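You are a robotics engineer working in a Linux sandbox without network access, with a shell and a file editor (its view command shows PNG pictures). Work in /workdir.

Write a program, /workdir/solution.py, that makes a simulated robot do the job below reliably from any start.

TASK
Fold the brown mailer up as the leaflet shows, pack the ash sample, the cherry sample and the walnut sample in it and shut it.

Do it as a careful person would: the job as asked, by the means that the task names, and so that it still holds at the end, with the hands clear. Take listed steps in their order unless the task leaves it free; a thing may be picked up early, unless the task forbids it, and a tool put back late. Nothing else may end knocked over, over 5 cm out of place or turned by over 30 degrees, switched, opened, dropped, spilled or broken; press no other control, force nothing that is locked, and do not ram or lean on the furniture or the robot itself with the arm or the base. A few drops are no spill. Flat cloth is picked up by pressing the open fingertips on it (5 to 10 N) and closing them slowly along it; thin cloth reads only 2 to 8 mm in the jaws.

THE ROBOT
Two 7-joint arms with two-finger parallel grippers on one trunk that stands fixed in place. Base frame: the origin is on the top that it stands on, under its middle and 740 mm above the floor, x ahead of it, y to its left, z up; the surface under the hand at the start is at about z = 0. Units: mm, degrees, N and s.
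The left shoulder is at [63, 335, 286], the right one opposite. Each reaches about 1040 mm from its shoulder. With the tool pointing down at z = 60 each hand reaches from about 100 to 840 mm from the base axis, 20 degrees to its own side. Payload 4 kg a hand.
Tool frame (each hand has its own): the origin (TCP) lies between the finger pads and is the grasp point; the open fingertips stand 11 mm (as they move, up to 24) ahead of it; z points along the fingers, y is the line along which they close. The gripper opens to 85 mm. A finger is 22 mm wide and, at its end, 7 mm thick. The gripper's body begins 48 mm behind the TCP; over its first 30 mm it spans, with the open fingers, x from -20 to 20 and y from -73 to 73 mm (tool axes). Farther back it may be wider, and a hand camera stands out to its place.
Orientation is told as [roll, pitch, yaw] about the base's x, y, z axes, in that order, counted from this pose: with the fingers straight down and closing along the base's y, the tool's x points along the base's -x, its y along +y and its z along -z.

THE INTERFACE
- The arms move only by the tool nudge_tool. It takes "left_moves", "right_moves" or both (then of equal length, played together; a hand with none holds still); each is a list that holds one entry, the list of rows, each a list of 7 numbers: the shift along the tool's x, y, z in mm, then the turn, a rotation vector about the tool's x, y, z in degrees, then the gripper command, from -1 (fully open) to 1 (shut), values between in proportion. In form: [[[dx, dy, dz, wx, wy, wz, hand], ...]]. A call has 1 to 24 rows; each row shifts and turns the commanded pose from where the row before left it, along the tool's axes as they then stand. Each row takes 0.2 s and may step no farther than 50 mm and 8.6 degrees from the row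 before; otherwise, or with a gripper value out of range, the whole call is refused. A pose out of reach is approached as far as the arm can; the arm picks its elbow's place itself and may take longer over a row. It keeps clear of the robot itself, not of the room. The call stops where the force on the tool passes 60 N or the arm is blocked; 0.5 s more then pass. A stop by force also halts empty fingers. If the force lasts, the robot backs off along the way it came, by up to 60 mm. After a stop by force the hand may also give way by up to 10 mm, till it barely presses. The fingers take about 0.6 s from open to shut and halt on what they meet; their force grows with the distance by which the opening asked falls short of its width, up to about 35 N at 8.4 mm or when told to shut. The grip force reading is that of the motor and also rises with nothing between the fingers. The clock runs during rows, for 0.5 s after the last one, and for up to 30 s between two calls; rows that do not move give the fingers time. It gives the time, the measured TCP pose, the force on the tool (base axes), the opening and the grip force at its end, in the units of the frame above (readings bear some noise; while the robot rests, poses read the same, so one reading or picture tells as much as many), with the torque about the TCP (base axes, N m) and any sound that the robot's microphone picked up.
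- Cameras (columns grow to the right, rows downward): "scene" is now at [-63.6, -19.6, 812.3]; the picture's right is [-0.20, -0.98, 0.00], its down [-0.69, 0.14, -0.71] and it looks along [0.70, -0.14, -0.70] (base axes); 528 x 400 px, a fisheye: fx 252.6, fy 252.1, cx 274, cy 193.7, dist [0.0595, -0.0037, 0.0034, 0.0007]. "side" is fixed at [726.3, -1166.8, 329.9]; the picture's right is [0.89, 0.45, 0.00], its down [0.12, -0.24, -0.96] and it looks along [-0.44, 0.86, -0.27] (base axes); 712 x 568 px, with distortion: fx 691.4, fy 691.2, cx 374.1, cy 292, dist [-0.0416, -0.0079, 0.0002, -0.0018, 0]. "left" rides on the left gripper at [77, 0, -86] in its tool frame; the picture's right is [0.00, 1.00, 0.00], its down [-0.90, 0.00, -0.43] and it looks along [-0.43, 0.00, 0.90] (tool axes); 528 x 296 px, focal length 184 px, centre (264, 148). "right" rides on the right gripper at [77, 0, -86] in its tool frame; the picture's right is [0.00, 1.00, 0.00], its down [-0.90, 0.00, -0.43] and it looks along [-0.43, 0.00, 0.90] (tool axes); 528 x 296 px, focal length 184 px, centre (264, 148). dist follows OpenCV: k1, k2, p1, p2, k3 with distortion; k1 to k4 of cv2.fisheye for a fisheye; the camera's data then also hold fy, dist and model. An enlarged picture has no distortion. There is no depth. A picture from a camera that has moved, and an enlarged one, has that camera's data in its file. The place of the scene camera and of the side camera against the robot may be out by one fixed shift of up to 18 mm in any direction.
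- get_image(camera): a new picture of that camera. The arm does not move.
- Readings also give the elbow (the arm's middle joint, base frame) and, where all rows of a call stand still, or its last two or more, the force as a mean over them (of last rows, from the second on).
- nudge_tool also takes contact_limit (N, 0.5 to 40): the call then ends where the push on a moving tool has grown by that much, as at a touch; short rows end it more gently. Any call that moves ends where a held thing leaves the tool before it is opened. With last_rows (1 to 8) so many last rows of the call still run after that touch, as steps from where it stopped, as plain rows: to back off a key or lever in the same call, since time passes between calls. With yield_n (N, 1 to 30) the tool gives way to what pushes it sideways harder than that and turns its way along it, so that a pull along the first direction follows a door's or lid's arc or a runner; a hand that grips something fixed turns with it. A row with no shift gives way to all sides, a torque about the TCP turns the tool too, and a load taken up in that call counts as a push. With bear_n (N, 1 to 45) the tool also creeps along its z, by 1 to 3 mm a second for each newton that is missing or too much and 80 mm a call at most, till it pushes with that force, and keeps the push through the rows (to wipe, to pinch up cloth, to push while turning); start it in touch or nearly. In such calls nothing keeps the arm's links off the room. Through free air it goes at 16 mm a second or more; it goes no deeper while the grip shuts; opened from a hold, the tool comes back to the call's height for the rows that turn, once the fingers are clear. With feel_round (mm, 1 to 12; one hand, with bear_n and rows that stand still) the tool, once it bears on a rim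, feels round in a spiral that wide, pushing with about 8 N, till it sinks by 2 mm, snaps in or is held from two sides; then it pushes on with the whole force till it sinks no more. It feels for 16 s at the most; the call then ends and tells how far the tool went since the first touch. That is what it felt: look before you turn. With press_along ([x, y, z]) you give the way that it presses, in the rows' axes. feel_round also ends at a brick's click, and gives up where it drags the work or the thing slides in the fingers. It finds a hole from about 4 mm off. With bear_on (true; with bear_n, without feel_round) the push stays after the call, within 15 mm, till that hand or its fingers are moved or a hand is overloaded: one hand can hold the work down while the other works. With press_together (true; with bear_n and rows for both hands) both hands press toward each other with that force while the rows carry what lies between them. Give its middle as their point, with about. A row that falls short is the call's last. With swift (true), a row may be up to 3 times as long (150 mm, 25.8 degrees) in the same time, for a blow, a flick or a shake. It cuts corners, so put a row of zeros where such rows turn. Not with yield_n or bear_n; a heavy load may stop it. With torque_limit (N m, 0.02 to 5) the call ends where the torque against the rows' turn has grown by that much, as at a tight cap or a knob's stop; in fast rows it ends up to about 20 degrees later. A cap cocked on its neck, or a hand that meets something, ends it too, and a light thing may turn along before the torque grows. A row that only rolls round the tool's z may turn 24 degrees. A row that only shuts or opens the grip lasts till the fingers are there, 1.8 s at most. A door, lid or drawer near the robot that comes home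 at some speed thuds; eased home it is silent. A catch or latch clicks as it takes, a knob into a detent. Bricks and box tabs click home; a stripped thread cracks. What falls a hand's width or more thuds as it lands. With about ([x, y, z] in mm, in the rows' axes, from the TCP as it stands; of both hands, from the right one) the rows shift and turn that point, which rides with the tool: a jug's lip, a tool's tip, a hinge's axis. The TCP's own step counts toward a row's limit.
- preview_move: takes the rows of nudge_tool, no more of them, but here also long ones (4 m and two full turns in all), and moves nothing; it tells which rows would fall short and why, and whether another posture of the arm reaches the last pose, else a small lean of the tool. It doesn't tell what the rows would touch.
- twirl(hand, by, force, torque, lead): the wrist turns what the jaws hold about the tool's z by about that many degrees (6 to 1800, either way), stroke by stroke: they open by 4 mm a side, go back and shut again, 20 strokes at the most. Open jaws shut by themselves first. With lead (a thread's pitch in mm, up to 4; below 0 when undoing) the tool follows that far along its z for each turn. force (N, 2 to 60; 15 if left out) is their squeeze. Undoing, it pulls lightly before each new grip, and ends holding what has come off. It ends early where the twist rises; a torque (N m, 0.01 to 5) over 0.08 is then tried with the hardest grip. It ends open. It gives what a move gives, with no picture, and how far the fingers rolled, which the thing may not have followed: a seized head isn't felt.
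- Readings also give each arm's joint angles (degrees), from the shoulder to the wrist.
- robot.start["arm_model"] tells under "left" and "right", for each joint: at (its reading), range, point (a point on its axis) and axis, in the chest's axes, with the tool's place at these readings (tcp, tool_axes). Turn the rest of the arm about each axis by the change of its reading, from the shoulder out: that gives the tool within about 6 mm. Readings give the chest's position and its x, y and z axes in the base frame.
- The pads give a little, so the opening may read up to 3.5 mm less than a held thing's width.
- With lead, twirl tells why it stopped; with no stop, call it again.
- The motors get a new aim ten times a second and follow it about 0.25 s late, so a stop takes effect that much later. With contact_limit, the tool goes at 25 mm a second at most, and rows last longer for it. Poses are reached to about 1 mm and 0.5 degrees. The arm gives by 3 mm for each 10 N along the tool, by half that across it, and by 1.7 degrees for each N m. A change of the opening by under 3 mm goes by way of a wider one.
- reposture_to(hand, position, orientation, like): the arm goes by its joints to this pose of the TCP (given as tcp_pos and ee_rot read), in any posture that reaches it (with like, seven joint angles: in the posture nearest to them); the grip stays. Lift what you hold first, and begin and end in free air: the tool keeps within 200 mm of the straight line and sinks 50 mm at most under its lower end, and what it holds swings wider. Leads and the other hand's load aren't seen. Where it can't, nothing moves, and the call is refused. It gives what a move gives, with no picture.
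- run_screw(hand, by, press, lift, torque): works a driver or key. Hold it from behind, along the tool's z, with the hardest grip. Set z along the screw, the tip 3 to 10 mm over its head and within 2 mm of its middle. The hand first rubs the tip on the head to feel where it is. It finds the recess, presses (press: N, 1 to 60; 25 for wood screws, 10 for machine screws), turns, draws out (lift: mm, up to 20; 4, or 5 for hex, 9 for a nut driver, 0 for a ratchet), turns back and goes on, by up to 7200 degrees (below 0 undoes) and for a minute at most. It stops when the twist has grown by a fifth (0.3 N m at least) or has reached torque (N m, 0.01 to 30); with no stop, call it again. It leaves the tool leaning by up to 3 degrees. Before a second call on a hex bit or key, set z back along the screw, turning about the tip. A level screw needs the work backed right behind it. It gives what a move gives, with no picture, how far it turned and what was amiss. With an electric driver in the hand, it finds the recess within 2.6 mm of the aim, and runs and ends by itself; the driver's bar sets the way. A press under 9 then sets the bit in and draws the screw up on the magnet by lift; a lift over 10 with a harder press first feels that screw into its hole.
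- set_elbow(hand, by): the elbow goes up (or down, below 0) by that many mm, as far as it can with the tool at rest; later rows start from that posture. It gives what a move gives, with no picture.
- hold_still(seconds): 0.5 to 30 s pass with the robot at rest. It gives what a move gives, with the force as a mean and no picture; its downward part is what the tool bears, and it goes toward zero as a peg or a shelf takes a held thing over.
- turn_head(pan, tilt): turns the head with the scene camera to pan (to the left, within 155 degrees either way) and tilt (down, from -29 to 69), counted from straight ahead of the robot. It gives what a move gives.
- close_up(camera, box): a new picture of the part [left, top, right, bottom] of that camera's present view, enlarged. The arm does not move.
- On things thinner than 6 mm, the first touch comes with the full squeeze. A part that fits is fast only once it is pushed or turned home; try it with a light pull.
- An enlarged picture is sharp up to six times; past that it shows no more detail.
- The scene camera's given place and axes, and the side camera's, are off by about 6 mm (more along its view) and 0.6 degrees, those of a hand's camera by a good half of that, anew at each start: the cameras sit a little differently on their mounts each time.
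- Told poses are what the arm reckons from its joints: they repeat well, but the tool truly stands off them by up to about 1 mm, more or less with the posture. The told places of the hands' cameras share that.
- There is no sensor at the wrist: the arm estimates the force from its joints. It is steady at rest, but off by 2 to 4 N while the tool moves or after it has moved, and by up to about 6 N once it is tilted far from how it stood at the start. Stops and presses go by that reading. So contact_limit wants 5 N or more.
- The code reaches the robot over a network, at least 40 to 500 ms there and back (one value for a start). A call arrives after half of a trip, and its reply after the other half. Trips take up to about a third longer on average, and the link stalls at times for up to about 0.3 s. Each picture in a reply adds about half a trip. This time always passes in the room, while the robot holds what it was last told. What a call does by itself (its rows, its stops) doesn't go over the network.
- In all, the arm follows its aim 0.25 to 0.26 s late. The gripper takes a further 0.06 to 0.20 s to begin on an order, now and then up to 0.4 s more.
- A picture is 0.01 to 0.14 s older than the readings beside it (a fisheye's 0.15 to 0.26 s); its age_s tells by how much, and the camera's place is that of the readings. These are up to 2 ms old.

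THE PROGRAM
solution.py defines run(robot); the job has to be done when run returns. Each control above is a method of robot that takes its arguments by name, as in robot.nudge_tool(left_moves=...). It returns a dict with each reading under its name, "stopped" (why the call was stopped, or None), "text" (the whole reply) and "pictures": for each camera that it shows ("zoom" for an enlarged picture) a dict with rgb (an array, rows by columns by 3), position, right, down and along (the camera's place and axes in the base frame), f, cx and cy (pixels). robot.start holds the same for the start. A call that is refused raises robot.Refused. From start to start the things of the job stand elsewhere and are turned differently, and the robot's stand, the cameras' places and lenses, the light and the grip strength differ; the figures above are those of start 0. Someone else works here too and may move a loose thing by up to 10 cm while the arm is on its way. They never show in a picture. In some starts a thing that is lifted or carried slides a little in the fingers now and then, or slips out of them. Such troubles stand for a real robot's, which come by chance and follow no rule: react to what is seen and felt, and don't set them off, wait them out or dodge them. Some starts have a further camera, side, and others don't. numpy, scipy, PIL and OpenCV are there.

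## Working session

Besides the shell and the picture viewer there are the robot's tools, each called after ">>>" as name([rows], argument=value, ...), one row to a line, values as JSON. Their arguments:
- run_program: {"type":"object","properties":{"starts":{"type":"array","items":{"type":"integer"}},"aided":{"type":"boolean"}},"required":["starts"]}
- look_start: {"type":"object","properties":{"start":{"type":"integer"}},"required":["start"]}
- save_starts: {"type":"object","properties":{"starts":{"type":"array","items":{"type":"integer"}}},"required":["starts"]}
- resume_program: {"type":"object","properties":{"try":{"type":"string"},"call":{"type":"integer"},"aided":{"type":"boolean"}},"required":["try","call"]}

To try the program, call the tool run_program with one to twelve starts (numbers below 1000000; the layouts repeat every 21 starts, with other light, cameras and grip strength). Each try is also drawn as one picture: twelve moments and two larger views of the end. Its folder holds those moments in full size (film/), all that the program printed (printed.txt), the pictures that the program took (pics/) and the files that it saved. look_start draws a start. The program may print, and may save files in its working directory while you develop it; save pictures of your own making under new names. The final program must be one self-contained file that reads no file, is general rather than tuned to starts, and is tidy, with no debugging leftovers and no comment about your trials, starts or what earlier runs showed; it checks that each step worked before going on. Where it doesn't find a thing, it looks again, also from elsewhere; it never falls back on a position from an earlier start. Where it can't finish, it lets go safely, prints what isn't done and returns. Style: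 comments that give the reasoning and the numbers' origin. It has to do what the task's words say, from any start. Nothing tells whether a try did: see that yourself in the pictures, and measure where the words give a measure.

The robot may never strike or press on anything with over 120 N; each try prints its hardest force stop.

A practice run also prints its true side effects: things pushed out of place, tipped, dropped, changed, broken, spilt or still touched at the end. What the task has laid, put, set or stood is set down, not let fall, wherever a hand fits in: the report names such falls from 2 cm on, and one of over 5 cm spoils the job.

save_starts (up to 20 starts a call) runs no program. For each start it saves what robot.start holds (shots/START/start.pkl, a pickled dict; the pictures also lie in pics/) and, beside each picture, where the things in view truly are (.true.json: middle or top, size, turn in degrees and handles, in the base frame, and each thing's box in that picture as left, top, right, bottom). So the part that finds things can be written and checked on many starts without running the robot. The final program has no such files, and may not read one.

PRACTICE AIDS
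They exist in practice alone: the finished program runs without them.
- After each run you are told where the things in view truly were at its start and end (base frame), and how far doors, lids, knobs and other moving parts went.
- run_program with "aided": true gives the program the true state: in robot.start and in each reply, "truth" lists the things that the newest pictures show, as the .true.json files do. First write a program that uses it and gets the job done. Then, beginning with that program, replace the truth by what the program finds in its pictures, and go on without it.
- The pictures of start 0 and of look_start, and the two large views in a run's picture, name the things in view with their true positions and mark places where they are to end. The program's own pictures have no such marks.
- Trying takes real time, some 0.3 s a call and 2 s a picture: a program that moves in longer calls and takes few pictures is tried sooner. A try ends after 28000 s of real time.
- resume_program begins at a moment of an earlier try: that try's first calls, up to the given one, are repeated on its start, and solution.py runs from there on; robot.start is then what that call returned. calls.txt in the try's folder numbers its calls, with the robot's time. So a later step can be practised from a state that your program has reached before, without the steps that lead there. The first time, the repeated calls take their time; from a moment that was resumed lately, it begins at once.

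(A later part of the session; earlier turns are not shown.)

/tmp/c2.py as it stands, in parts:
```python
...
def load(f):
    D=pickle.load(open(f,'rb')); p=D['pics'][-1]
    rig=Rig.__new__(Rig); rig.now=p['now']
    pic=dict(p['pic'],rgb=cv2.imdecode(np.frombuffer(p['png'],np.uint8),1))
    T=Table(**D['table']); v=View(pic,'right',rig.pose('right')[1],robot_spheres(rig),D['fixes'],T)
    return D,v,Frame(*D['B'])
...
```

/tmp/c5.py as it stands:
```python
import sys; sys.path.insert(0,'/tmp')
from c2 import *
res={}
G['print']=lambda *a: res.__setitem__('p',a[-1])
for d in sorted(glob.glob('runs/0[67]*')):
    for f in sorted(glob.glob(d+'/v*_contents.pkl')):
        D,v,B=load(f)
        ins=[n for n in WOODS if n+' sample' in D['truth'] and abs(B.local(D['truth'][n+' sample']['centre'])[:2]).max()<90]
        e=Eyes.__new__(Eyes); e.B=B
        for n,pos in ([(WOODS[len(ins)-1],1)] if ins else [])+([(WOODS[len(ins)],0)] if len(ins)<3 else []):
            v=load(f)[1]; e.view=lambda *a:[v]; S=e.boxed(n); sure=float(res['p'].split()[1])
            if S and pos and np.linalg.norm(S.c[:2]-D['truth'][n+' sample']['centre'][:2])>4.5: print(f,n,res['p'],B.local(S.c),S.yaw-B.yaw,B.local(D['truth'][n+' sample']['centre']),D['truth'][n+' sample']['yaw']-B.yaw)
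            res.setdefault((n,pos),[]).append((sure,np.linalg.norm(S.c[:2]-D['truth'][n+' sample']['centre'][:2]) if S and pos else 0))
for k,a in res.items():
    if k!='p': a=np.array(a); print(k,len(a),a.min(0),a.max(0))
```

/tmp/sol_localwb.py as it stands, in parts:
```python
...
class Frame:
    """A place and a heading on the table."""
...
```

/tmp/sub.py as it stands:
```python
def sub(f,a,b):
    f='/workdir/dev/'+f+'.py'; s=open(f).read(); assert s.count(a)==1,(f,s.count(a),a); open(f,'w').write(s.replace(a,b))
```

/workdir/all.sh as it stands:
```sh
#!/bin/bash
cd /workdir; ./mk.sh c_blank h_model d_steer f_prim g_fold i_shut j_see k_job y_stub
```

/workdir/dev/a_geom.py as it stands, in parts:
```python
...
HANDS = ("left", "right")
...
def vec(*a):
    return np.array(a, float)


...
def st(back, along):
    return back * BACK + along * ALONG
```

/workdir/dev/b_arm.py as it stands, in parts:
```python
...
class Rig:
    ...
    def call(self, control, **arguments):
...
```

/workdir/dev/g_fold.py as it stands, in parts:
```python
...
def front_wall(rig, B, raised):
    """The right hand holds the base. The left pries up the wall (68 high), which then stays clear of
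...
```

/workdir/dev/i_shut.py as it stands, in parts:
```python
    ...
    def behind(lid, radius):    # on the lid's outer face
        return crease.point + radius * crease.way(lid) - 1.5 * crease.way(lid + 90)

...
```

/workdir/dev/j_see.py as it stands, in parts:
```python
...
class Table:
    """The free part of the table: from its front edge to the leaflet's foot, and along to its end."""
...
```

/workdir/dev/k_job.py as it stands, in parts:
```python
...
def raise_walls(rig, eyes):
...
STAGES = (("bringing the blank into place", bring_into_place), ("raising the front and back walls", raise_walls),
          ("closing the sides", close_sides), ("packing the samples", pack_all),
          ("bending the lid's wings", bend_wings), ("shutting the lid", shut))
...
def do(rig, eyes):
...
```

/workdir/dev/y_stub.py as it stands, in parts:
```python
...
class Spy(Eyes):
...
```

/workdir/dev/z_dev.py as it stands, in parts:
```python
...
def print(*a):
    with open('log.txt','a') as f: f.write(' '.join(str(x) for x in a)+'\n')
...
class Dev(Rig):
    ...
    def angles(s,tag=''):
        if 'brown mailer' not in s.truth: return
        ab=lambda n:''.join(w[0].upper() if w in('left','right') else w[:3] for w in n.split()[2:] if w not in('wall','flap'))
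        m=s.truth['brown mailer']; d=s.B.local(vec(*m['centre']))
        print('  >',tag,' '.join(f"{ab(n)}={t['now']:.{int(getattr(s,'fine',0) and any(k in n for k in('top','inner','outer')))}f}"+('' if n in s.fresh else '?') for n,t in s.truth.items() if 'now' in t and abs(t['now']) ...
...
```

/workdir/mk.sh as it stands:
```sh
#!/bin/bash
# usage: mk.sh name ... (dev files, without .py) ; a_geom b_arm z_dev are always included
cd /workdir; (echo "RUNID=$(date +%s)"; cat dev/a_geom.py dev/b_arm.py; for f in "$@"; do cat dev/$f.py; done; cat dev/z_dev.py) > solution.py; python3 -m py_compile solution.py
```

View /tmp/c.png

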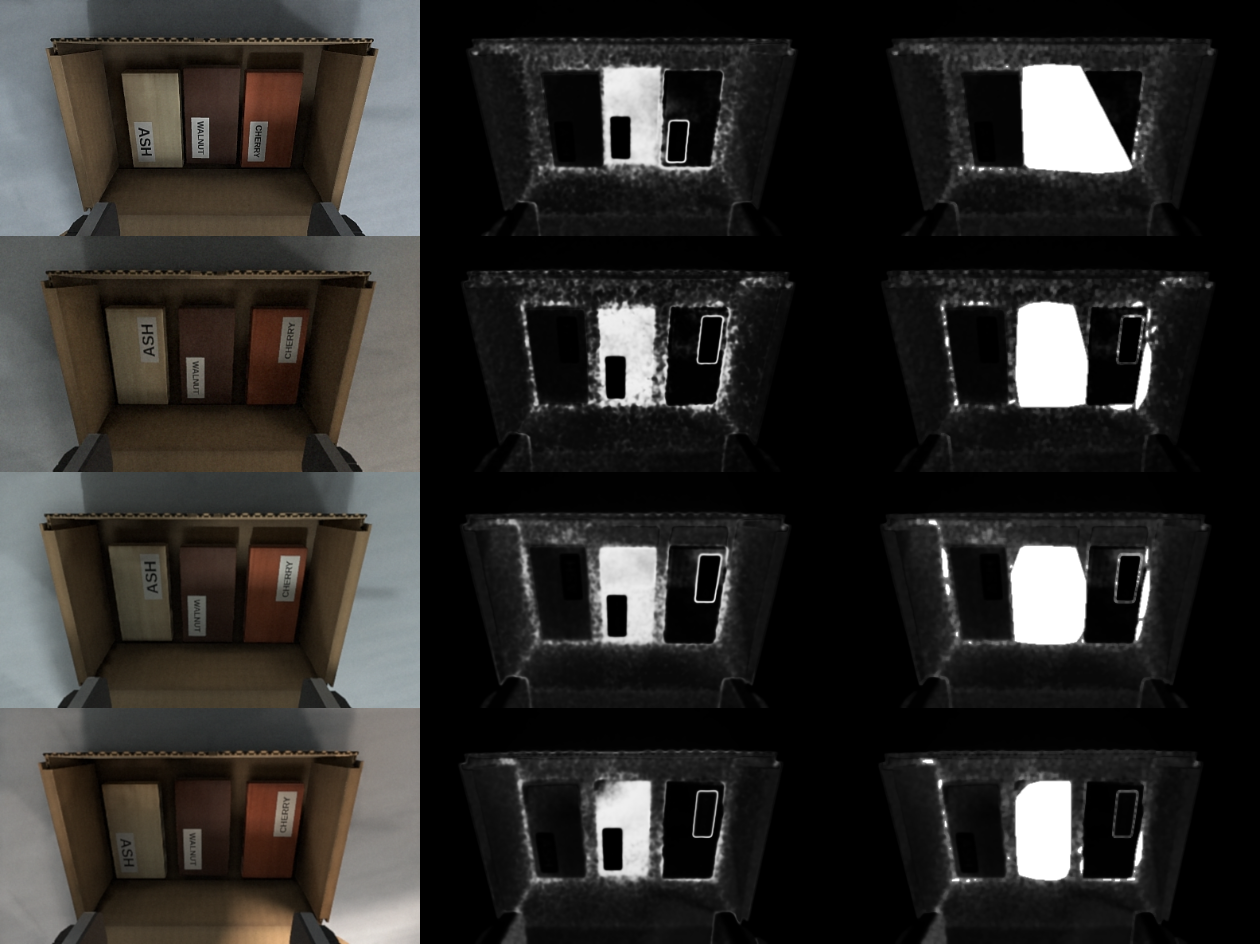

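```bash
cd /workdir; for g in "(.25,.3,-1.7)" "(.25,.28,-1.9)" "(.28,.33,-1.6)"; do sed "s|^res={}|res={}; G['BOXED_TINTS']['gap']=$g|" /tmp/c5.py > /tmp/c7.py; echo $g; python3 /tmp/c7.py | cut -c1-170 | tail -12; done
```

```text
(.25,.3,-1.7)
runs/067_start9/v048_contents.pkl walnut sure 0.81 share 0.56 [-3.27 10.03  0.  ] -86.39836793758707 [-0.19  6.26 11.  ] -89.91404619081425
('ash', 1) 34 [0.65 0.57] [0.72 4.47]
('cherry', 0) 34 [0.02 0.  ] [0.27 0.  ]
('cherry', 1) 30 [0.88 0.23] [0.93 1.65]
('walnut', 0) 30 [0.04 0.  ] [0.29 0.  ]
('walnut', 1) 42 [0.77 0.65] [0.85 4.87]
('ash', 0) 8 [0.27 0.  ] [0.3 0. ]
(.25,.28,-1.9)
('ash', 1) 34 [0.65 0.57] [0.72 4.47]
('cherry', 0) 34 [0.02 0.  ] [0.27 0.  ]
('cherry', 1) 30 [0.87 0.21] [0.93 1.66]
('walnut', 0) 30 [0.04 0.  ] [0.29 0.  ]
('walnut', 1) 42 [0.7  0.53] [0.83 4.12]
('ash', 0) 8 [0.27 0.  ] [0.3 0. ]
(.28,.33,-1.6)
runs/061_start18/v056_contents.pkl walnut sure 0.81 share 0.67 [-3.93  3.5   0.  ] -86.40675632256443 [ 0.04  0.83 11.  ] -269.75662675031765
runs/066_start133/v043_contents.pkl walnut sure 0.77 share 0.64 [-3.62  2.99  0.  ] -86.63174283238445 [ 0.71  1.29 11.  ] -89.98065039951405
runs/067_start140/v065_contents.pkl walnut sure 0.81 share 0.58 [2.11 5.94 0.  ] -88.80688212315496 [-0.63  2.29 11.  ] -270.62829531709156
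('ash', 1) 34 [0.65 0.57] [0.72 4.47]
('cherry', 0) 34 [0.02 0.  ] [0.27 0.  ]
('cherry', 1) 30 [0.89 0.04] [0.92 1.64]
('walnut', 0) 30 [0.04 0.  ] [0.29 0.  ]
('walnut', 1) 42 [0.76 0.25] [0.85 4.79]
('ash', 0) 8 [0.27 0.  ] [0.3 0. ]
```

```bash
cd /workdir; python3 - <<'E'
import sys; sys.path.insert(0,'/tmp')
from sub import sub
sub('j_see','''"walnut": (.35, .20, -1.2), "label": (.03, .05, -.3)}''','''"walnut": (.35, .20, -1.2), "label": (.03, .05, -.3), "gap": (.25, .30, -1.7)}''')
sub('y_stub','''    e=Spy(b); do(b,e)''','''    f0=fold; globals()['fold']=lambda rig,eyes,step,result,least:f0(rig,eyes,step,result,60 if least==79 else least)
    globals()['STAGES']=STAGES[:3]
    e=Spy(b); do(b,e)''')
E
./all.sh
```

```text
(no output)
```

>>> run_program(starts=[165,8], aided=true)

```text
start 165: the program ran to its end; ended at 529 s after 306 calls; force stops 0; side effects: none; picture: runs/071_start165/film.png
truly, at the start (base frame, mm): brown mailer middle [241.0, -414.0, 2.0], turned -35.0 degrees; ash sample middle [375.0, -664.0, 8.0], turned 127.0 degrees; brown mailer inside top [243.0, -411.0, 3.0], turned -35.0 degrees; cherry sample middle [552.0, -578.0, 8.0], turned 98.0 degrees; walnut sample middle [621.0, -485.0, 8.0], turned 121.0 degrees; leaflet middle [570.0, -111.0, 133.0], turned -44.0 degrees; brown mailer right back ear middle [400.0, -410.0, 2.0], turned to 0.0 degrees (shut 90.0, open 0.0); brown mailer right outer wall middle [354.0, -494.0, 2.0], turned to 0.0 degrees (shut 90.0, open 0.0); brown mailer right wall top middle [385.0, -516.0, 2.0], turned to 0.0 degrees (shut 90.0, open 0.0); brown mailer right lid wing middle [447.0, -326.0, 2.0], turned to 0.0 degrees (shut 90.0, open 0.0); brown mailer right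 inner wall middle [415.0, -537.0, 2.0], turned to 0.0 degrees (shut 90.0, open 0.0); brown mailer back wall middle [296.0, -336.0, 2.0], turned to -0.0 degrees (shut 90.0, open 0.0); brown mailer lid middle [350.0, -259.0, 2.0], turned to -0.0 degrees (shut 90.0, open 0.0); brown mailer right front ear middle [291.0, -565.0, 2.0], turned to -0.0 degrees (shut 90.0, open 0.0); brown mailer tuck flap middle [403.0, -184.0, 2.0], turned to -0.0 degrees (shut 90.0, open 0.0); brown mailer front wall middle [186.0, -493.0, 2.0], turned to 0.0 degrees (shut 90.0, open 0.0)
truly, at the end (base frame, mm): brown mailer middle [372.0, -307.0, 2.0], turned 119.0 degrees; ash sample middle [395.0, -677.0, 8.0], turned -135.0 degrees; brown mailer inside top [368.0, -309.0, 3.0], turned 119.0 degrees; cherry sample middle [551.0, -578.0, 8.0], turned -135.0 degrees; walnut sample middle [643.0, -500.0, 8.0], turned -135.0 degrees; brown mailer right wall top middle [324.0, -219.0, 71.0], turned to 89.8 degrees (shut 90.0, open 0.0); brown mailer left lid wing middle [330.0, -464.0, 112.0], turned to 0.0 degrees (shut 90.0, open 0.0); brown mailer right front ear middle [356.0, -202.0, 37.0], turned to 89.5 degrees (shut 90.0, open 0.0); brown mailer left wall top middle [420.0, -395.0, 71.0], turned to 85.2 degrees (shut 90.0, open 0.0); brown mailer right outer wall middle [322.0, -217.0, 36.0], turned to 89.6 degrees (shut 90.0, open 0.0); brown mailer right inner wall middle [326.0, -223.0, 37.0], turned to 89.6 degrees (shut 90.0, open 0.0); brown mailer right lid wing middle [217.0, -257.0, 112.0], turned to 0.3 degrees (shut 90.0, open 0.0); brown mailer right back ear middle [291.0, -237.0, 37.0], turned to 89.5 degrees (shut 90.0, open 0.0); brown mailer left outer wall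 middle [421.0, -398.0, 36.0], turned to 89.6 degrees (shut 90.0, open 0.0); brown mailer left back ear middle [387.0, -413.0, 37.0], turned to 89.5 degrees (shut 90.0, open 0.0); brown mailer left inner wall middle [418.0, -392.0, 37.0], turned to 94.2 degrees (shut 90.0, open 0.0)
truly, parts that move: brown mailer right back ear turns from 90 (shut) to 0 (open) degrees: 0 at the start, -65.8 to 152.7 on the way, 89.5 at the end; brown mailer right outer wall turns from 90 (shut) to 0 (open) degrees: 0 at the start, 0 to 90.5 on the way, 89.6 at the end; brown mailer right wall top turns from 90 (shut) to 0 (open) degrees: 0 at the start, 0 to 91.4 on the way, 89.8 at the end; brown mailer right lid wing turns from 90 (shut) to 0 (open) degrees: 0 at the start, 0 to 0.5 on the way, 0.3 at the end; brown mailer right inner wall turns from 90 (shut) to 0 (open) degrees: 0 at the start, 0 to 131.9 on the way, 89.6 at the end; brown mailer back wall turns from 90 (shut) to 0 (open) degrees: -0 at the start, -0 to 157.3 on the way, 84.9 at the end; brown mailer lid turns from 90 (shut) to 0 (open) degrees: -0 at the start, -78.7 to 20.2 on the way, -41.6 at the end; brown mailer right front ear turns from 90 (shut) to 0 (open) degrees: -0 at the start, -1.5 to 151.3 on the way, 89.5 at the end

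start 8: the program ran to its end; ended at 536 s after 279 calls; force stops 0; side effects: none; picture: runs/071_start8/film.png
truly, at the start (base frame, mm): brown mailer middle [266.0, -433.0, 2.0], turned -46.0 degrees; ash sample middle [454.0, -733.0, 8.0], turned 140.0 degrees; brown mailer inside top [269.0, -430.0, 3.0], turned -46.0 degrees; cherry sample middle [536.0, -610.0, 8.0], turned 72.0 degrees; walnut sample middle [582.0, -474.0, 8.0], turned 31.0 degrees; leaflet middle [576.0, -130.0, 133.0], turned -43.0 degrees; brown mailer right back ear middle [423.0, -460.0, 2.0], turned to 0.0 degrees (shut 90.0, open 0.0); brown mailer right inner wall middle [414.0, -587.0, 2.0], turned to 0.0 degrees (shut 90.0, open 0.0); brown mailer right wall top middle [388.0, -560.0, 2.0], turned to 0.0 degrees (shut 90.0, open 0.0); brown mailer right outer wall middle [362.0, -533.0, 2.0], turned to 0.0 degrees (shut 90.0, open 0.0); brown mailer tuck flap middle [470.0, -239.0, 2.0], turned to -0.0 degrees (shut 90.0, open 0.0); brown mailer right lid wing middle [486.0, -386.0, 2.0], turned to 0.0 degrees (shut 90.0, open 0.0); brown mailer left lid wing middle [323.0, -216.0, 2.0], turned to 0.0 degrees (shut 90.0, open 0.0); brown mailer right front ear middle [286.0, -591.0, 2.0], turned to -0.0 degrees (shut 90.0, open 0.0); brown mailer lid middle [404.0, -301.0, 2.0], turned to -0.0 degrees (shut 90.0, open 0.0); brown mailer back wall middle [336.0, -367.0, 2.0], turned to -0.0 degrees (shut 90.0, open 0.0)
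truly, at the end (base frame, mm): brown mailer middle [371.0, -306.0, 2.0], turned 119.0 degrees; ash sample middle [454.0, -733.0, 8.0], turned 140.0 degrees; brown mailer inside top [368.0, -308.0, 3.0], turned 119.0 degrees; cherry sample middle [536.0, -610.0, 8.0], turned 72.0 degrees; walnut sample middle [629.0, -512.0, 8.0], turned 45.0 degrees; brown mailer right wall top middle [322.0, -219.0, 71.0], turned to 86.9 degrees (shut 90.0, open 0.0); brown mailer left lid wing middle [332.0, -463.0, 113.0], turned to 0.0 degrees (shut 90.0, open 0.0); brown mailer right front ear middle [355.0, -201.0, 37.0], turned to 89.5 degrees (shut 90.0, open 0.0); brown mailer left wall top middle [420.0, -394.0, 71.0], turned to 85.7 degrees (shut 90.0, open 0.0); brown mailer right outer wall middle [321.0, -216.0, 36.0], turned to 89.6 degrees (shut 90.0, open 0.0); brown mailer right inner wall middle [324.0, -222.0, 37.0], turned to 92.5 degrees (shut 90.0, open 0.0); brown mailer right lid wing middle [217.0, -257.0, 113.0], turned to 0.0 degrees (shut 90.0, open 0.0); brown mailer right back ear middle [290.0, -237.0, 37.0], turned to 89.5 degrees (shut 90.0, open 0.0); brown mailer left outer wall middle [422.0, -396.0, 36.0], turned to 89.6 degrees (shut 90.0, open 0.0); brown mailer left back ear middle [388.0, -412.0, 37.0], turned to 89.5 degrees (shut 90.0, open 0.0); brown mailer left inner wall middle [418.0, -390.0, 37.0], turned to 93.7 degrees (shut 90.0, open 0.0)
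truly, parts that move: brown mailer right back ear turns from 90 (shut) to 0 (open) degrees: 0 at the start, -53.1 to 153.2 on the way, 89.5 at the end; brown mailer right inner wall turns from 90 (shut) to 0 (open) degrees: 0 at the start, 0 to 131.2 on the way, 92.5 at the end; brown mailer right wall top turns from 90 (shut) to 0 (open) degrees: 0 at the start, 0 to 91.1 on the way, 86.9 at the end; brown mailer right outer wall turns from 90 (shut) to 0 (open) degrees: 0 at the start, 0 to 90.5 on the way, 89.6 at the end; brown mailer tuck flap turns from 90 (shut) to 0 (open) degrees: -0 at the start, -0 to 64.1 on the way, 24.9 at the end; brown mailer right lid wing turns from 90 (shut) to 0 (open) degrees: 0 at the start, 0 to 0.1 on the way, 0 at the end; brown mailer left lid wing turns from 90 (shut) to 0 (open) degrees: 0 at the start, 0 to 0.1 on the way, 0 at the end; brown mailer right front ear turns from 90 (shut) to 0 (open) degrees: -0 at the start, -17.7 to 153.4 on the way, 89.5 at the end
```

```bash
cd /workdir; for s in 165 8; do echo == $s; awk '/press jolts/{c++} c>=1{print}' runs/071_start$s/log.txt | grep -vE "bear|SOUND|air|set g|opened|seated|eased|pinch" | cut -c1-170 | head -48; done
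```

```text
== 165
press jolts 0 #113 t141 r -75.4 61.9 25.0 F 1.1 1.7 30.3 w0.0
edge give 8.5 shift 0.0 #116 t147 l -70.5 -105.4 22.5 F 3.2 -12.9 3.4 w52.4
lifted give 0.0 #117 t152 l -70.4 -49.5 85.6 F -1.4 -1.2 -0.3 w50.3
short 1.5 #120 t158 l 53.8 -27.5 57.7 F -0.4 -3.2 4.1 w0.0
short 1.0 #121 t159 l 53.8 -27.1 57.3 F -0.0 -4.1 4.8 w0.0
raise_walls #128 t174 q0.95/298 at 20 441 154.7 fro=81 +frea=-1 -frea=-1 | err 0.7 -1.2 -0.3 fro:80 +frea:-1 -frea:-1
press jolts 0 #132 t183 l -52.5 -22.0 27.1 F 6.8 -7.1 27.0 w0.0
edge give 8.1 shift 0.0 #134 t186 r -56.9 289.8 23.0 F 0.5 15.7 0.8 w53.2
lifted give 6.2 #135 t191 r -58.1 252.1 80.8 F -1.8 8.7 9.4 w51.7
short 10.5 #142 t210 r -70.4 41.2 51.8 F 1.1 17.2 15.6 w0.0
short 3.5 #143 t210 r -70.7 38.0 47.5 F 0.3 18.5 25.2 w0.0
short -2.0 #144 t211 r -70.7 35.9 43.9 F 0.6 15.2 23.5 w0.0
raise_walls #149 t224 q0.95/355 at 19 444 154.7 bac=87 lid=-42 tuc=28 +baea=-35 -baea=-31 | err 0.5 0.0 -0.3 bac:86 lid:-41 tuc:26 -baea:-36
press jolts 0 #154 t231 l 65.0 -7.7 27.1 F 7.7 -9.4 28.8 w0.0
close_side #158 t233 q0.90/254 at 18 444 154.7  | err 1.0 0.7 -0.3 
short 0.0 #162 t247 r -76.8 24.9 36.1 F -0.5 -2.4 -0.5 w0.0
close_side #167 t259 q0.92/217 at 18 445 154.9 -baea=90 bac=82 | err 0.8 -0.5 -0.1 bac:81 -baea:90
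short 2.5 #172 t272 r -79.9 -26.8 36.6 F -0.3 -0.8 0.7 w0.0
short -1.5 #173 t274 r -77.3 -28.6 35.7 F -0.3 -0.5 0.0 w0.0
close_side #178 t287 q0.92/231 at 17 446 154.9 -frea=90 fro=75 | err 0.5 -0.6 -0.1 fro:75 -frea:91
edge give 7.7 shift 0.0 #180 t292 r -221.8 0.8 23.8 F -13.3 -0.7 -0.2 w52.0
lifted give 4.9 #181 t297 r -178.9 0.6 87.5 F -6.1 0.8 7.3 w50.8
roll #187 t312 r -97.8 0.2 76.8 F -1.4 -2.2 1.9 w46.1
roll #188 t314 r -96.9 0.2 71.1 F 0.6 0.3 11.1 w30.8
close_side #191 t314 q0.94/217 at 17 447 154.7 -ou=90 -to=10 -in=127 | err 0.1 0.4 -0.3 -ou:90 -to:15 -in:118
shift #214 t360 q0.91/261 at 15 445 154.8  | err 1.2 -0.3 -0.2 
shift #218 t364 q0.88/241 at 18 542 119.1  | err 1.3 0.4 0.1 
close_sides #223 t368 q0.88/350 at 18 542 119.2  | err 0.8 -0.4 0.2 
press jolts 0 #227 t375 r -54.8 -0.1 26.4 F 2.9 4.7 29.1 w0.0
close_side #231 t380 q0.76/187 at 19 542 119.0  | err 0.7 -1.1 0.0 
short 0.5 #235 t391 l 76.3 24.2 37.8 F -1.5 -1.8 0.8 w0.0
close_side #240 t403 q0.89/184 at 19 542 119.1 +baea=90 bac=84 | err 0.8 -0.4 0.1 bac:85 +baea:91
short 0.0 #245 t418 l 79.1 -28.2 37.6 F -0.7 1.4 0.1 w0.0
close_side #250 t430 q0.87/240 at 19 543 119.3 +frea=90 fro=84 | err 1.1 0.3 0.3 fro:85 +frea:90
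edge give 7.6 shift -2.0 #254 t438 l 219.8 -0.8 22.5 F 13.2 -0.3 7.6 w52.4
lifted give 2.7 #255 t442 l 173.2 -0.6 86.4 F 2.8 -1.4 1.8 w50.3
roll #261 t458 l 97.8 -0.5 77.3 F 0.1 0.3 2.3 w46.1
roll #262 t460 l 95.2 -0.1 70.9 F -0.9 0.4 4.3 w29.2
close_side #265 t460 q0.97/102 at 19 545 119.1 +ou=90 +to=10 +in=127 | err 1.0 -0.4 0.1 +ou:88 +to:8 +in:128
shift #296 t521 q0.92/175 at 17 546 119.4  | err -0.1 1.0 0.4 +to:91 +in:89
shift #300 t524 q0.94/205 at 45 480 119.3  | err 0.1 1.1 0.3 +to:91 +in:89
close_sides #306 t528 q0.90/366 at 46 479 118.5  | err 0.7 0.3 -0.5 +to:90 +in:90
The mailer is folded, packed and shut.
table {'leaflet': np.float64(231.99999999999997), 'end': np.float64(904.0)} fixes {'scene': [-2.6, -4.9, -1.4, 0.3, 0.3, 0.2], 'left': [1.0, -0.3, -2.2, -0.5, 0.0, 0.1], 
== 8
press jolts 0 #86 t117 r -75.8 61.3 24.8 F -0.8 0.7 29.7 w0.0
edge give 8.9 shift 0.0 #89 t123 l -70.4 -105.7 23.4 F 2.6 -10.1 5.7 w51.6
lifted give 5.6 #90 t128 l -70.8 -52.3 90.8 F 4.0 -3.2 7.9 w50.8
short 4.5 #93 t135 l 54.8 -29.4 60.1 F 3.2 -5.7 5.7 w0.0
short 1.2 #94 t136 l 54.5 -27.1 57.8 F 3.0 -6.3 6.6 w0.0
raise_walls #101 t150 q0.92/298 at 30 439 150.2 fro=85 +frea=-5 -frea=-6 | err 1.1 -1.1 0.2 fro:85 +frea:-6 -frea:-6
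press jolts 0 #105 t160 l -51.7 -22.1 27.7 F 7.8 -4.3 27.3 w0.0
edge give 7.1 shift 0.0 #107 t163 r -56.7 288.8 23.7 F 1.0 14.6 2.1 w51.6
lifted give 5.7 #108 t168 r -57.4 252.1 80.3 F -0.6 9.7 9.1 w51.3
short 9.5 #115 t188 r -69.4 40.1 51.8 F -1.2 13.6 16.2 w0.0
short 3.0 #116 t189 r -69.4 36.8 47.9 F -1.7 13.8 22.7 w0.0
short -0.5 #117 t190 r -69.5 35.6 45.4 F -1.5 12.5 22.3 w0.0
raise_walls #122 t203 q0.93/340 at 32 442 150.2 bac=83 lid=-40 tuc=26 +baea=-28 -baea=-27 | err 1.1 -0.3 0.2 bac:84 lid:-39 tuc:25 -baea:-28
press jolts 0 #127 t211 l 65.5 -8.4 27.6 F 7.0 -5.3 30.8 w0.0
close_side #131 t214 q0.93/266 at 31 441 150.3  | err 1.1 -0.5 0.3 
short -0.8 #135 t228 r -76.3 25.3 36.7 F 0.5 -1.8 0.1 w0.0
close_side #140 t240 q0.97/225 at 31 443 150.2 -baea=90 bac=79 | err 0.4 -0.2 0.2 bac:79 -baea:90
short 1.0 #145 t255 r -78.6 -27.1 36.8 F 0.9 0.8 0.2 w0.0
close_side #150 t268 q0.96/262 at 30 444 150.1 -frea=90 fro=79 | err 0.2 -0.4 0.1 fro:79 -frea:90
edge give 8.2 shift 0.0 #152 t274 r -222.3 0.6 24.3 F -13.7 -0.5 -0.1 w51.6
lifted give 5.1 #153 t279 r -178.3 0.6 87.9 F -4.2 0.0 6.0 w50.5
roll #159 t295 r -98.4 0.6 77.2 F -0.1 -0.4 2.4 w46.4
   STOP #160 nudge_tool stopped in row 6 (right hand): the held thing left the tool; the commanded pose is now the measured one 
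roll #161 t298 r -97.0 0.7 68.4 F -0.7 0.5 1.0 w29.7
close_side #164 t298 q0.96/236 at 30 444 150.2 -ou=90 -to=10 -in=127 | err 0.3 -0.9 0.2 -ou:90 -to:9 -in:129
shift #187 t349 q0.97/301 at 26 442 150.3  | err 0.1 -0.2 0.3 
shift #191 t354 q0.90/260 at 18 539 119.0  | err 0.3 -0.0 0.0 
close_sides #196 t359 q0.91/385 at 18 539 119.1  | err 0.2 0.1 0.1 
press jolts 0 #200 t368 r -53.2 -0.8 26.5 F 4.8 6.3 30.4 w0.0
close_side #204 t373 q0.91/238 at 18 539 119.2  | err 1.0 0.7 0.2 
short -0.2 #208 t385 l 76.2 24.9 37.6 F -0.1 1.9 0.8 w0.0
close_side #213 t397 q0.92/193 at 18 540 119.3 +baea=90 bac=84 | err 0.2 0.0 0.3 bac:85 +baea:91
short -1.5 #218 t413 l 78.7 -29.2 37.4 F -1.4 3.0 1.6 w0.0
close_side #223 t427 q0.86/231 at 19 541 119.2 +frea=90 fro=84 | err 0.3 0.5 0.2 fro:85 +frea:91
edge give 7.6 shift -1.5 #227 t435 l 220.2 0.0 22.7 F 15.0 1.8 9.2 w52.4
lifted give -0.0 #228 t440 l 173.4 -0.3 83.6 F -1.2 1.3 1.4 w50.8
roll #234 t457 l 96.7 0.1 77.6 F -0.6 0.3 2.1 w46.4
roll #235 t458 l 95.8 -0.3 69.4 F -2.3 0.5 4.3 w27.5
close_side #238 t458 q0.99/113 at 19 543 119.5 +ou=90 +to=10 +in=127 | err 0.6 -0.5 0.5 +ou:89 +to:9 +in:131
shift #269 t524 q0.96/192 at 18 544 119.7  | err -0.3 1.0 -0.3 
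shift #273 t528 q0.94/213 at 45 479 119.2  | err -0.5 0.5 0.2 
close_sides #279 t534 q0.95/396 at 46 479 119.1  | err -0.4 -0.1 0.1 
The mailer is folded, packed and shut.
table {'leaflet': np.float64(215.99999999999997), 'end': np.float64(952.0)} fixes {'scene': [14.5, -3.6, -16.4, -0.2, -0.1, -0.2], 'left': [-1.0, -1.3, 3.1, -0.1, 0.2, 0.
```

```bash
cd /workdir; cat > /tmp/c8.py <<'E'
import glob,pickle,cv2,numpy as np,sys
rows=[]
for f in sys.argv[1:]:
    D=pickle.load(open(glob.glob('runs/'+f+'*')[0],'rb'))
    ims=[cv2.imdecode(np.frombuffer(p['png'],np.uint8),1)[...,::-1] for p in D['pics'][-3:]]
    rows.append(np.hstack([cv2.resize(x,(528,330)) for x in ims]))
    t=D['truth']; print(f,{k[13:]:(round(v['now'],1),np.round(v['centre'][2],1)) for k,v in t.items() if 'now' in v}, t['brown mailer'])
cv2.imwrite('/tmp/c.png',np.vstack(rows))
E
ls runs/071_start8/*mailer* | head -1; python3 /tmp/c8.py 070_start165/v024 070_start165/v025 $(ls runs/071_start8/*mailer* | head -1 | cut -c6-)
```

```text
runs/071_start8/v015_mailer.pkl
070_start165/v024 {'right back ear': (0.0, np.float64(2.0)), 'right outer wall': (0.0, np.float64(2.0)), 'right wall top': (0.0, np.float64(2.0)), 'right lid wing': (0.6, np.float64(2.0)), 'right inner wall': (0.0, np.float64(2.0)), 'back wall': (0.1, np.float64(2.0)), 'lid': (-0.0, np.float64(2.0)), 'right front ear': (0.0, np.float64(14.0)), 'tuck flap': (0.1, np.float64(2.0)), 'front wall': (22.2, np.float64(15.0)), 'left lid wing': (0.0, np.float64(2.0)), 'left back ear': (0.1, np.float64(2.0)), 'left outer wall': (0.8, np.float64(2.0)), 'left front ear': (0.1, np.float64(14.0)), 'left wall top': (0.2, np.float64(3.0)), 'left inner wall': (0.1, np.float64(3.0))} {'name': 'brown mailer', 'centre': [330.0, -294.0, 2.0], 'size': [206.0, 123.0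, 3.0], 'yaw': 151.0, 'tilt': 0, 'foot_top_z': [0.0, 3.0]}
070_start165/v025 {'right back ear': (0.0, np.float64(2.0)), 'right outer wall': (0.0, np.float64(2.0)), 'right wall top': (-0.0, np.float64(2.0)), 'right lid wing': (0.6, np.float64(2.0)), 'right inner wall': (0.0, np.float64(2.0)), 'back wall': (0.1, np.float64(2.0)), 'lid': (-0.2, np.float64(2.0)), 'right front ear': (-8.0, np.float64(31.0)), 'tuck flap': (0.1, np.float64(2.0)), 'front wall': (68.7, np.float64(33.0)), 'left lid wing': (0.0, np.float64(2.0)), 'left back ear': (0.2, np.float64(2.0)), 'left outer wall': (0.2, np.float64(2.0)), 'left front ear': (-8.0, np.float64(31.0)), 'left wall top': (0.2, np.float64(2.0)), 'left inner wall': (0.0, np.float64(2.0))} {'name': 'brown mailer', 'centre': [329.0, -295.0, 2.0], 'size': [206.0, 123.0, 3.0], 'yaw': 152.0, 'tilt': 0, 'foot_top_z': [0.0, 3.0]}
071_start8/v015_mailer.pkl {'right back ear': (0.0, np.float64(2.0)), 'right inner wall': (0.0, np.float64(2.0)), 'right wall top': (0.1, np.float64(2.0)), 'right outer wall': (0.0, np.float64(2.0)), 'tuck flap': (0.0, np.float64(2.0)), 'right lid wing': (0.1, np.float64(2.0)), 'left lid wing': (0.0, np.float64(2.0)), 'right front ear': (-5.8, np.float64(34.0)), 'lid': (-0.1, np.float64(2.0)), 'back wall': (0.1, np.float64(2.0)), 'left back ear': (0.2, np.float64(2.0)), 'left inner wall': (0.0, np.float64(2.0)), 'left wall top': (0.1, np.float64(2.0)), 'left outer wall': (0.2, np.float64(2.0)), 'front wall': (84.6, np.float64(36.0)), 'left front ear': (-5.8, np.float64(34.0))} {'name': 'brown mailer', 'centre': [332.0, -291.0, 2.0], 'size': [206.0, 123.0, 3.0], 'yaw': 150.0, 'tilt': 0, 'foot_top_z': [0.0, 3.0]}
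```

View /tmp/c.png

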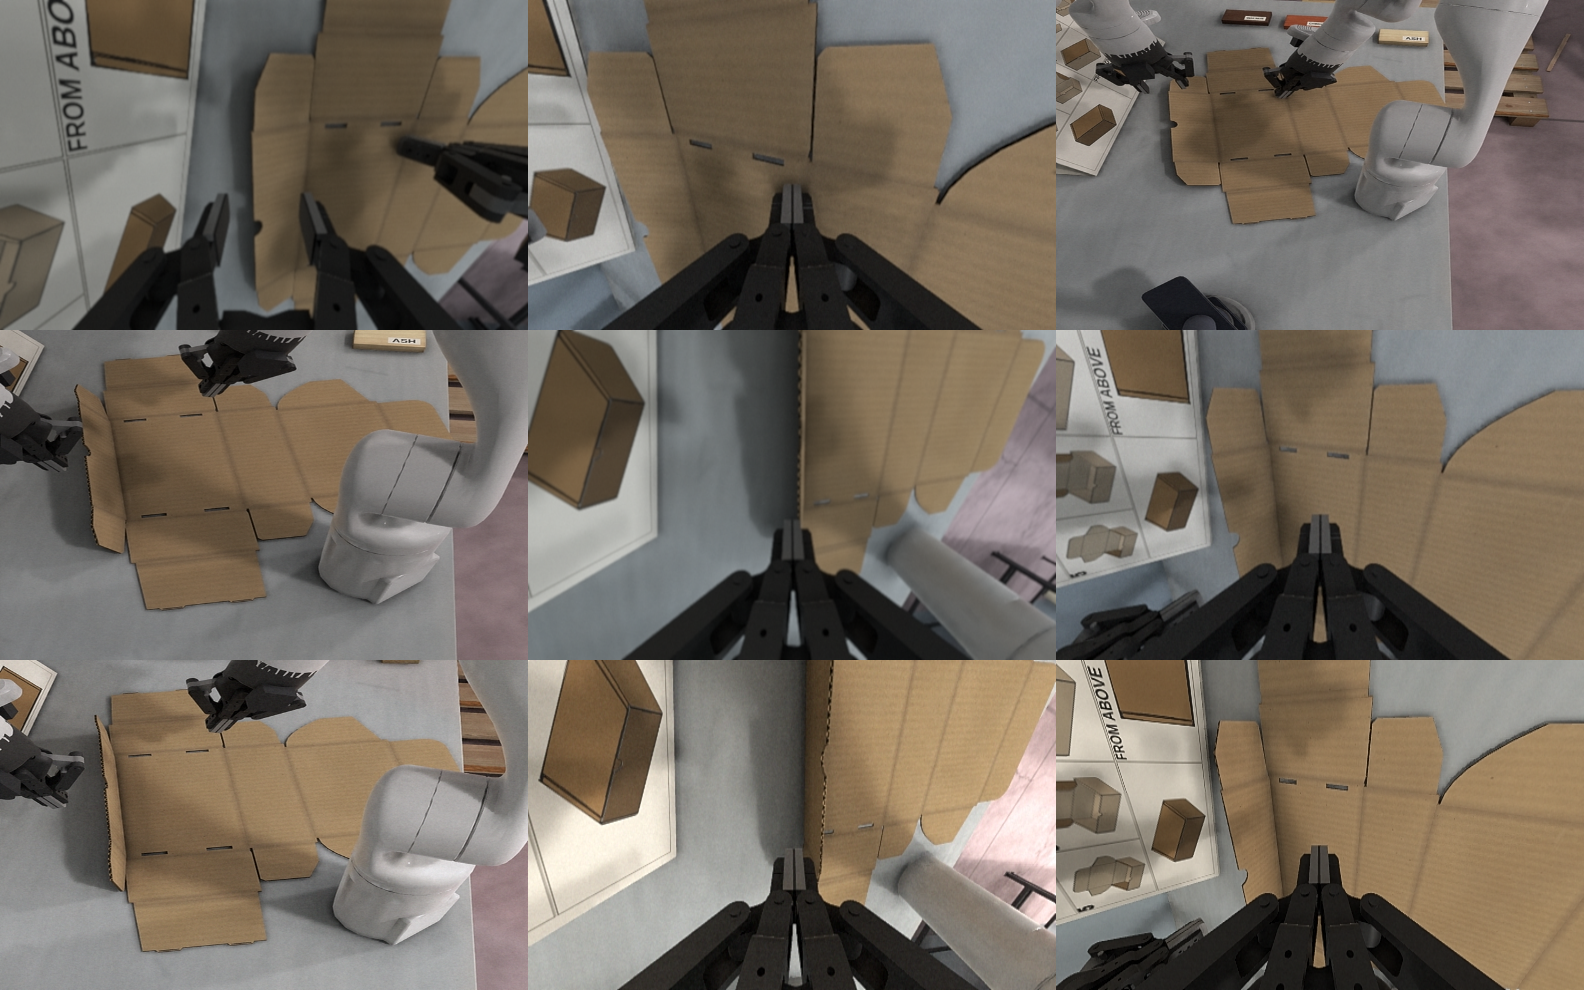

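```bash
cd /workdir; awk '/^def main/,/^import os, traceback/' runs/069_start111/solution.py | head -30; cat mk.sh; cat dev/9_run.py
```

```text
def main(b):
    b.look=lambda *a,**k:None
    if type(b.robot).__name__=='Mock':
        globals()['survey_table']=lambda v:Table(225,float(os.environ.get('END',955)))
        b.width=lambda h:48 if h=='right' and (b.carrying or sys._getframe(1).f_code.co_name=='grasp') else 9.3 if sys._getframe(1).f_code.co_name=='shift' else Rig.width(b,h)
        b.force=lambda h:vec(0,0,(37-b.aim[h][0][2])*(1.3 if h=='left' else 3))
        return do(b,Stub(b))
    b.robot.start['pictures']={h:b.call('get_image',camera=h)['pictures'][h] for h in HANDS}
    e=Spy(b); e.B=PACK_STATION; b.B=e.B
    e.angles={'front':84.5,'back':84.5,'lid':-39,'tuck':24,**{(n,s):a for s in(1,-1) for n,a in(('front ear',90),('back ear',90),('outer',90),('top',85),('inner',95))}}
    e.table=Table(236,952); e.fixes.update(FIX); e.samples={'ash':Frame(st(-191,789),10),'cherry':Frame(st(-71,786),45),'walnut':Frame(st(70,828),85)}
    pack_all(b,e); return
    e=Spy(b); do(b,e); print('table',vars(e.table),'fixes',{k:v.round(1).tolist() for k,v in e.fixes.items()})

FIX={k:vec(*v) for k,v in {'scene': [13.6, 1.6, -16.4, -0.4, -0.6, 0.7], 'left': [3.3, -5.8, -1.0, 0.1, 0.0, -0.2], 'right': [0.4, -0.2, -0.5, -0.1, -0.0, -0.1]}.items()}
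import os, traceback, builtins
#!/bin/bash
# usage: mk.sh name ... (dev files, without .py) ; a_geom b_arm z_dev are always included
cd /workdir; (echo "RUNID=$(date +%s)"; cat dev/a_geom.py dev/b_arm.py; for f in "$@"; do cat dev/$f.py; done; cat dev/z_dev.py) > solution.py; python3 -m py_compile solution.py


def run(robot):
    rig = Rig(robot)
    do(rig, Eyes(rig))
```

```bash
cd /workdir; cp /tmp/y_stub_plain.py dev/y_stub.py; python3 - <<'E'
import sys; sys.path.insert(0,'/tmp')
from sub import sub
sub('g_fold','def front_wall(rig, B, raised):','def front_wall(rig, B, raised, bend):')
sub('g_fold','''    the table, and sweeps it over from behind. B is the mailer's frame, here and below;
    `raised` is the wall's angle, which a try before may have left."""''','''    the table, and sweeps it over from behind to the angle `bend`. B is the mailer's frame, here
    and below; `raised` is the wall's angle, which a try before may have left."""''')
sub('g_fold','52, 25, 146, R)','52, 25, bend, R)')
sub('g_fold','for a in range(135, 65, -13)] + [(B(55','for a in np.linspace(bend - 11, 70, 6)] + [(B(55')
sub('k_job','''def raise_walls(rig, eyes):
''','''def raise_walls(rig, eyes):
    bends = iter((146, 146, 155, 163, 163))    # a wall that keeps springing back too far is bent farther

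''')
sub('k_job','eyes.angles.get("front", 0))','eyes.angles.get("front", 0), next(bends))')
sub('y_stub','''    e=Spy(b); do(b,e)''','''    b.robot.start['pictures']={h:b.call('get_image',camera=h)['pictures'][h] for h in HANDS}
    e=Spy(b); e.B=Frame(st(25,441),151.9); b.B=e.B; e.angles={'front':69,('front ear',1):-8,('front ear',-1):-8}
    e.table=Table(232,904); e.fixes.update({k:vec(*v) for k,v in {'scene': [-2.3, -4.7, -1.3, 0.3, 0.3, 0.2], 'left': [1.3, -0.0, -2.0, -0.6, 0.0, 0.1], 'right': [-2.7, -0.5, 1.9, 0.0, -0.1, -0.1]}.items()})
    globals()['STAGES']=STAGES[1:3]
    do(b,e)''')
E
./all.sh
```

```text
(no output)
```

>>> resume_program(try="070_start165", call=156, aided=true)

```text
start 165: the program ran to its end; ended at 575 s after 189 calls; force stops 0; side effects: none; picture: runs/072_start165/film.png
truly, at the start (base frame, mm): brown mailer middle [241.0, -414.0, 2.0], turned -35.0 degrees; ash sample middle [375.0, -664.0, 8.0], turned 127.0 degrees; brown mailer inside top [243.0, -411.0, 3.0], turned -35.0 degrees; cherry sample middle [552.0, -578.0, 8.0], turned 98.0 degrees; walnut sample middle [621.0, -485.0, 8.0], turned 121.0 degrees; leaflet middle [570.0, -111.0, 133.0], turned -44.0 degrees; brown mailer right back ear middle [400.0, -410.0, 2.0], turned to 0.0 degrees (shut 90.0, open 0.0); brown mailer right outer wall middle [354.0, -494.0, 2.0], turned to 0.0 degrees (shut 90.0, open 0.0); brown mailer right wall top middle [385.0, -516.0, 2.0], turned to 0.0 degrees (shut 90.0, open 0.0); brown mailer right lid wing middle [447.0, -326.0, 2.0], turned to 0.0 degrees (shut 90.0, open 0.0); brown mailer right inner wall middle [415.0, -537.0, 2.0], turned to 0.0 degrees (shut 90.0, open 0.0); brown mailer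 back wall middle [296.0, -336.0, 2.0], turned to -0.0 degrees (shut 90.0, open 0.0); brown mailer lid middle [350.0, -259.0, 2.0], turned to -0.0 degrees (shut 90.0, open 0.0); brown mailer right front ear middle [291.0, -565.0, 2.0], turned to -0.0 degrees (shut 90.0, open 0.0); brown mailer tuck flap middle [403.0, -184.0, 2.0], turned to -0.0 degrees (shut 90.0, open 0.0); brown mailer front wall middle [186.0, -493.0, 2.0], turned to 0.0 degrees (shut 90.0, open 0.0)
truly, at the end (base frame, mm): brown mailer middle [371.0, -307.0, 2.0], turned 119.0 degrees; ash sample middle [394.0, -678.0, 8.0], turned -135.0 degrees; brown mailer inside top [368.0, -309.0, 3.0], turned 119.0 degrees; cherry sample middle [549.0, -579.0, 8.0], turned -135.0 degrees; walnut sample middle [642.0, -501.0, 8.0], turned -135.0 degrees; brown mailer right wall top middle [323.0, -220.0, 71.0], turned to 90.3 degrees (shut 90.0, open 0.0); brown mailer left lid wing middle [333.0, -463.0, 114.0], turned to 0.0 degrees (shut 90.0, open 0.0); brown mailer left wall top middle [420.0, -395.0, 71.0], turned to 85.5 degrees (shut 90.0, open 0.0); brown mailer right front ear middle [355.0, -202.0, 37.0], turned to 89.5 degrees (shut 90.0, open 0.0); brown mailer right outer wall middle [321.0, -217.0, 36.0], turned to 89.6 degrees (shut 90.0, open 0.0); brown mailer right inner wall middle [325.0, -223.0, 37.0], turned to 89.2 degrees (shut 90.0, open 0.0); brown mailer right lid wing middle [219.0, -257.0, 114.0], turned to 0.4 degrees (shut 90.0, open 0.0); brown mailer right back ear middle [291.0, -238.0, 37.0], turned to 89.5 degrees (shut 90.0, open 0.0); brown mailer left outer wall middle [422.0, -398.0, 36.0], turned to 89.6 degrees (shut 90.0, open 0.0); brown mailer left back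 ear middle [388.0, -413.0, 37.0], turned to 89.5 degrees (shut 90.0, open 0.0); brown mailer left inner wall middle [418.0, -392.0, 37.0], turned to 93.9 degrees (shut 90.0, open 0.0)
truly, parts that move: brown mailer right back ear turns from 90 (shut) to 0 (open) degrees: 0 at the start, -45.3 to 152.7 on the way, 89.5 at the end; brown mailer right outer wall turns from 90 (shut) to 0 (open) degrees: 0 at the start, 0 to 90.6 on the way, 89.6 at the end; brown mailer right wall top turns from 90 (shut) to 0 (open) degrees: 0 at the start, -0.1 to 91.7 on the way, 90.3 at the end; brown mailer right lid wing turns from 90 (shut) to 0 (open) degrees: 0 at the start, 0 to 0.6 on the way, 0.4 at the end; brown mailer right inner wall turns from 90 (shut) to 0 (open) degrees: 0 at the start, -0.1 to 131.3 on the way, 89.2 at the end; brown mailer back wall turns from 90 (shut) to 0 (open) degrees: -0 at the start, -0 to 151.3 on the way, 84.8 at the end; brown mailer lid turns from 90 (shut) to 0 (open) degrees: -0 at the start, -74.2 to 11.8 on the way, -38.4 at the end; brown mailer right front ear turns from 90 (shut) to 0 (open) degrees: -0 at the start, -20.4 to 152.8 on the way, 89.5 at the end
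```

```bash
cd /workdir; grep -vE "bear|SOUND|air|set g|opened|seated|eased|pinch" runs/072_start165/log.txt | cut -c1-170 | head -36
```

```text
press jolts 0 #8 t215 r -75.2 61.2 24.9 F 0.8 0.9 28.5 w0.0
short 3.0 #10 t220 l 54.9 -28.9 58.7 F 0.5 -6.1 4.9 w0.0
short 1.0 #11 t220 l 54.8 -27.4 57.2 F 1.6 -7.4 5.4 w0.0
raise_walls #18 t235 q0.94/312 at 25 441 152.0 fro=86 +frea=-8 -frea=-8 | err 0.3 -0.6 0.0 fro:85 +frea:-8 -frea:-8
press jolts 0 #22 t245 l -50.9 -23.1 27.4 F 8.6 -6.4 26.2 w0.0
edge give 7.5 shift 0.0 #24 t248 r -56.8 289.2 23.3 F 0.7 15.2 1.6 w52.4
lifted give 0.6 #25 t252 r -55.4 247.3 76.6 F -1.1 0.6 1.2 w50.0
short 9.2 #32 t271 r -70.6 38.3 52.9 F -1.8 10.2 19.2 w0.0
short 3.2 #33 t272 r -70.8 35.1 49.1 F -1.2 11.4 25.1 w0.0
short -0.5 #34 t273 r -71.0 33.4 46.6 F -2.6 10.5 25.8 w0.0
raise_walls #39 t285 q0.93/337 at 29 443 151.9 bac=82 lid=-39 tuc=16 +baea=-22 -baea=-21 | err 0.6 -0.6 -0.1 bac:82 lid:-38 tuc:13 -baea:-22
press jolts 0 #44 t292 l 65.1 -7.5 27.1 F 9.4 -8.5 30.3 w0.0
close_side #48 t294 q0.90/257 at 28 443 152.0  | err -0.1 0.1 -0.0 
short -1.2 #52 t307 r -76.1 25.5 37.6 F -0.6 -2.0 0.8 w0.0
close_side #57 t319 q0.94/225 at 28 444 152.0 -baea=90 bac=77 | err 0.7 -0.4 -0.0 bac:77 -baea:89
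short 1.5 #62 t333 r -79.2 -27.0 37.8 F -0.8 -0.1 -0.4 w0.0
short -0.2 #63 t334 r -78.9 -28.2 37.3 F -1.2 0.4 0.0 w0.0
close_side #68 t346 q0.93/250 at 27 445 151.9 -frea=90 fro=80 | err 0.5 -0.4 -0.1 fro:80 -frea:92
edge give 7.8 shift 0.0 #70 t352 r -221.9 0.4 25.3 F -11.9 -1.8 1.6 w52.0
lifted give 4.9 #71 t356 r -178.3 0.8 87.7 F -4.6 -1.3 5.8 w50.8
roll #77 t372 r -98.3 0.7 78.0 F 0.5 -2.2 2.1 w46.4
   STOP #78 nudge_tool stopped in row 6 (right hand): the held thing left the tool; the commanded pose is now the measured one 
roll #79 t375 r -96.6 0.5 69.2 F 0.5 0.1 3.6 w31.3
close_side #82 t375 q0.92/234 at 26 446 151.8 -ou=90 -to=10 -in=127 | err 0.4 -0.3 -0.2 -ou:90 -to:11 -in:124
shift #102 t416 q0.91/275 at 26 444 151.8  | err 0.8 0.1 -0.2 
shift #106 t420 q0.85/249 at 19 540 118.8  | err 1.0 -0.7 -0.2 
close_sides #111 t423 q0.87/361 at 19 540 118.9  | err 0.2 -0.3 -0.1 
press jolts 0 #115 t430 r -55.0 -1.3 26.3 F 4.6 2.9 30.6 w0.0
close_side #119 t435 q0.81/199 at 19 541 118.6  | err -0.2 -0.7 -0.4 
short -0.5 #123 t448 l 75.5 24.7 37.4 F 0.8 -1.5 -0.2 w0.0
close_side #128 t460 q0.93/190 at 19 541 118.9 +baea=90 bac=84 | err 1.2 -0.5 -0.1 bac:85 +baea:91
short -1.2 #133 t474 l 77.9 -28.5 37.5 F 0.7 1.0 -0.6 w0.0
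close_side #138 t487 q0.89/261 at 19 541 119.1 +frea=90 fro=84 | err 0.9 -0.6 0.1 fro:85 +frea:91
edge give 7.4 shift -2.2 #142 t494 l 219.4 -1.0 22.0 F 15.2 -0.9 5.8 w53.6
lifted give 2.8 #143 t499 l 173.3 -1.3 86.4 F 3.9 -0.6 4.6 w51.7
roll #149 t515 l 97.8 -1.0 78.2 F 1.4 0.2 2.8 w46.1
```

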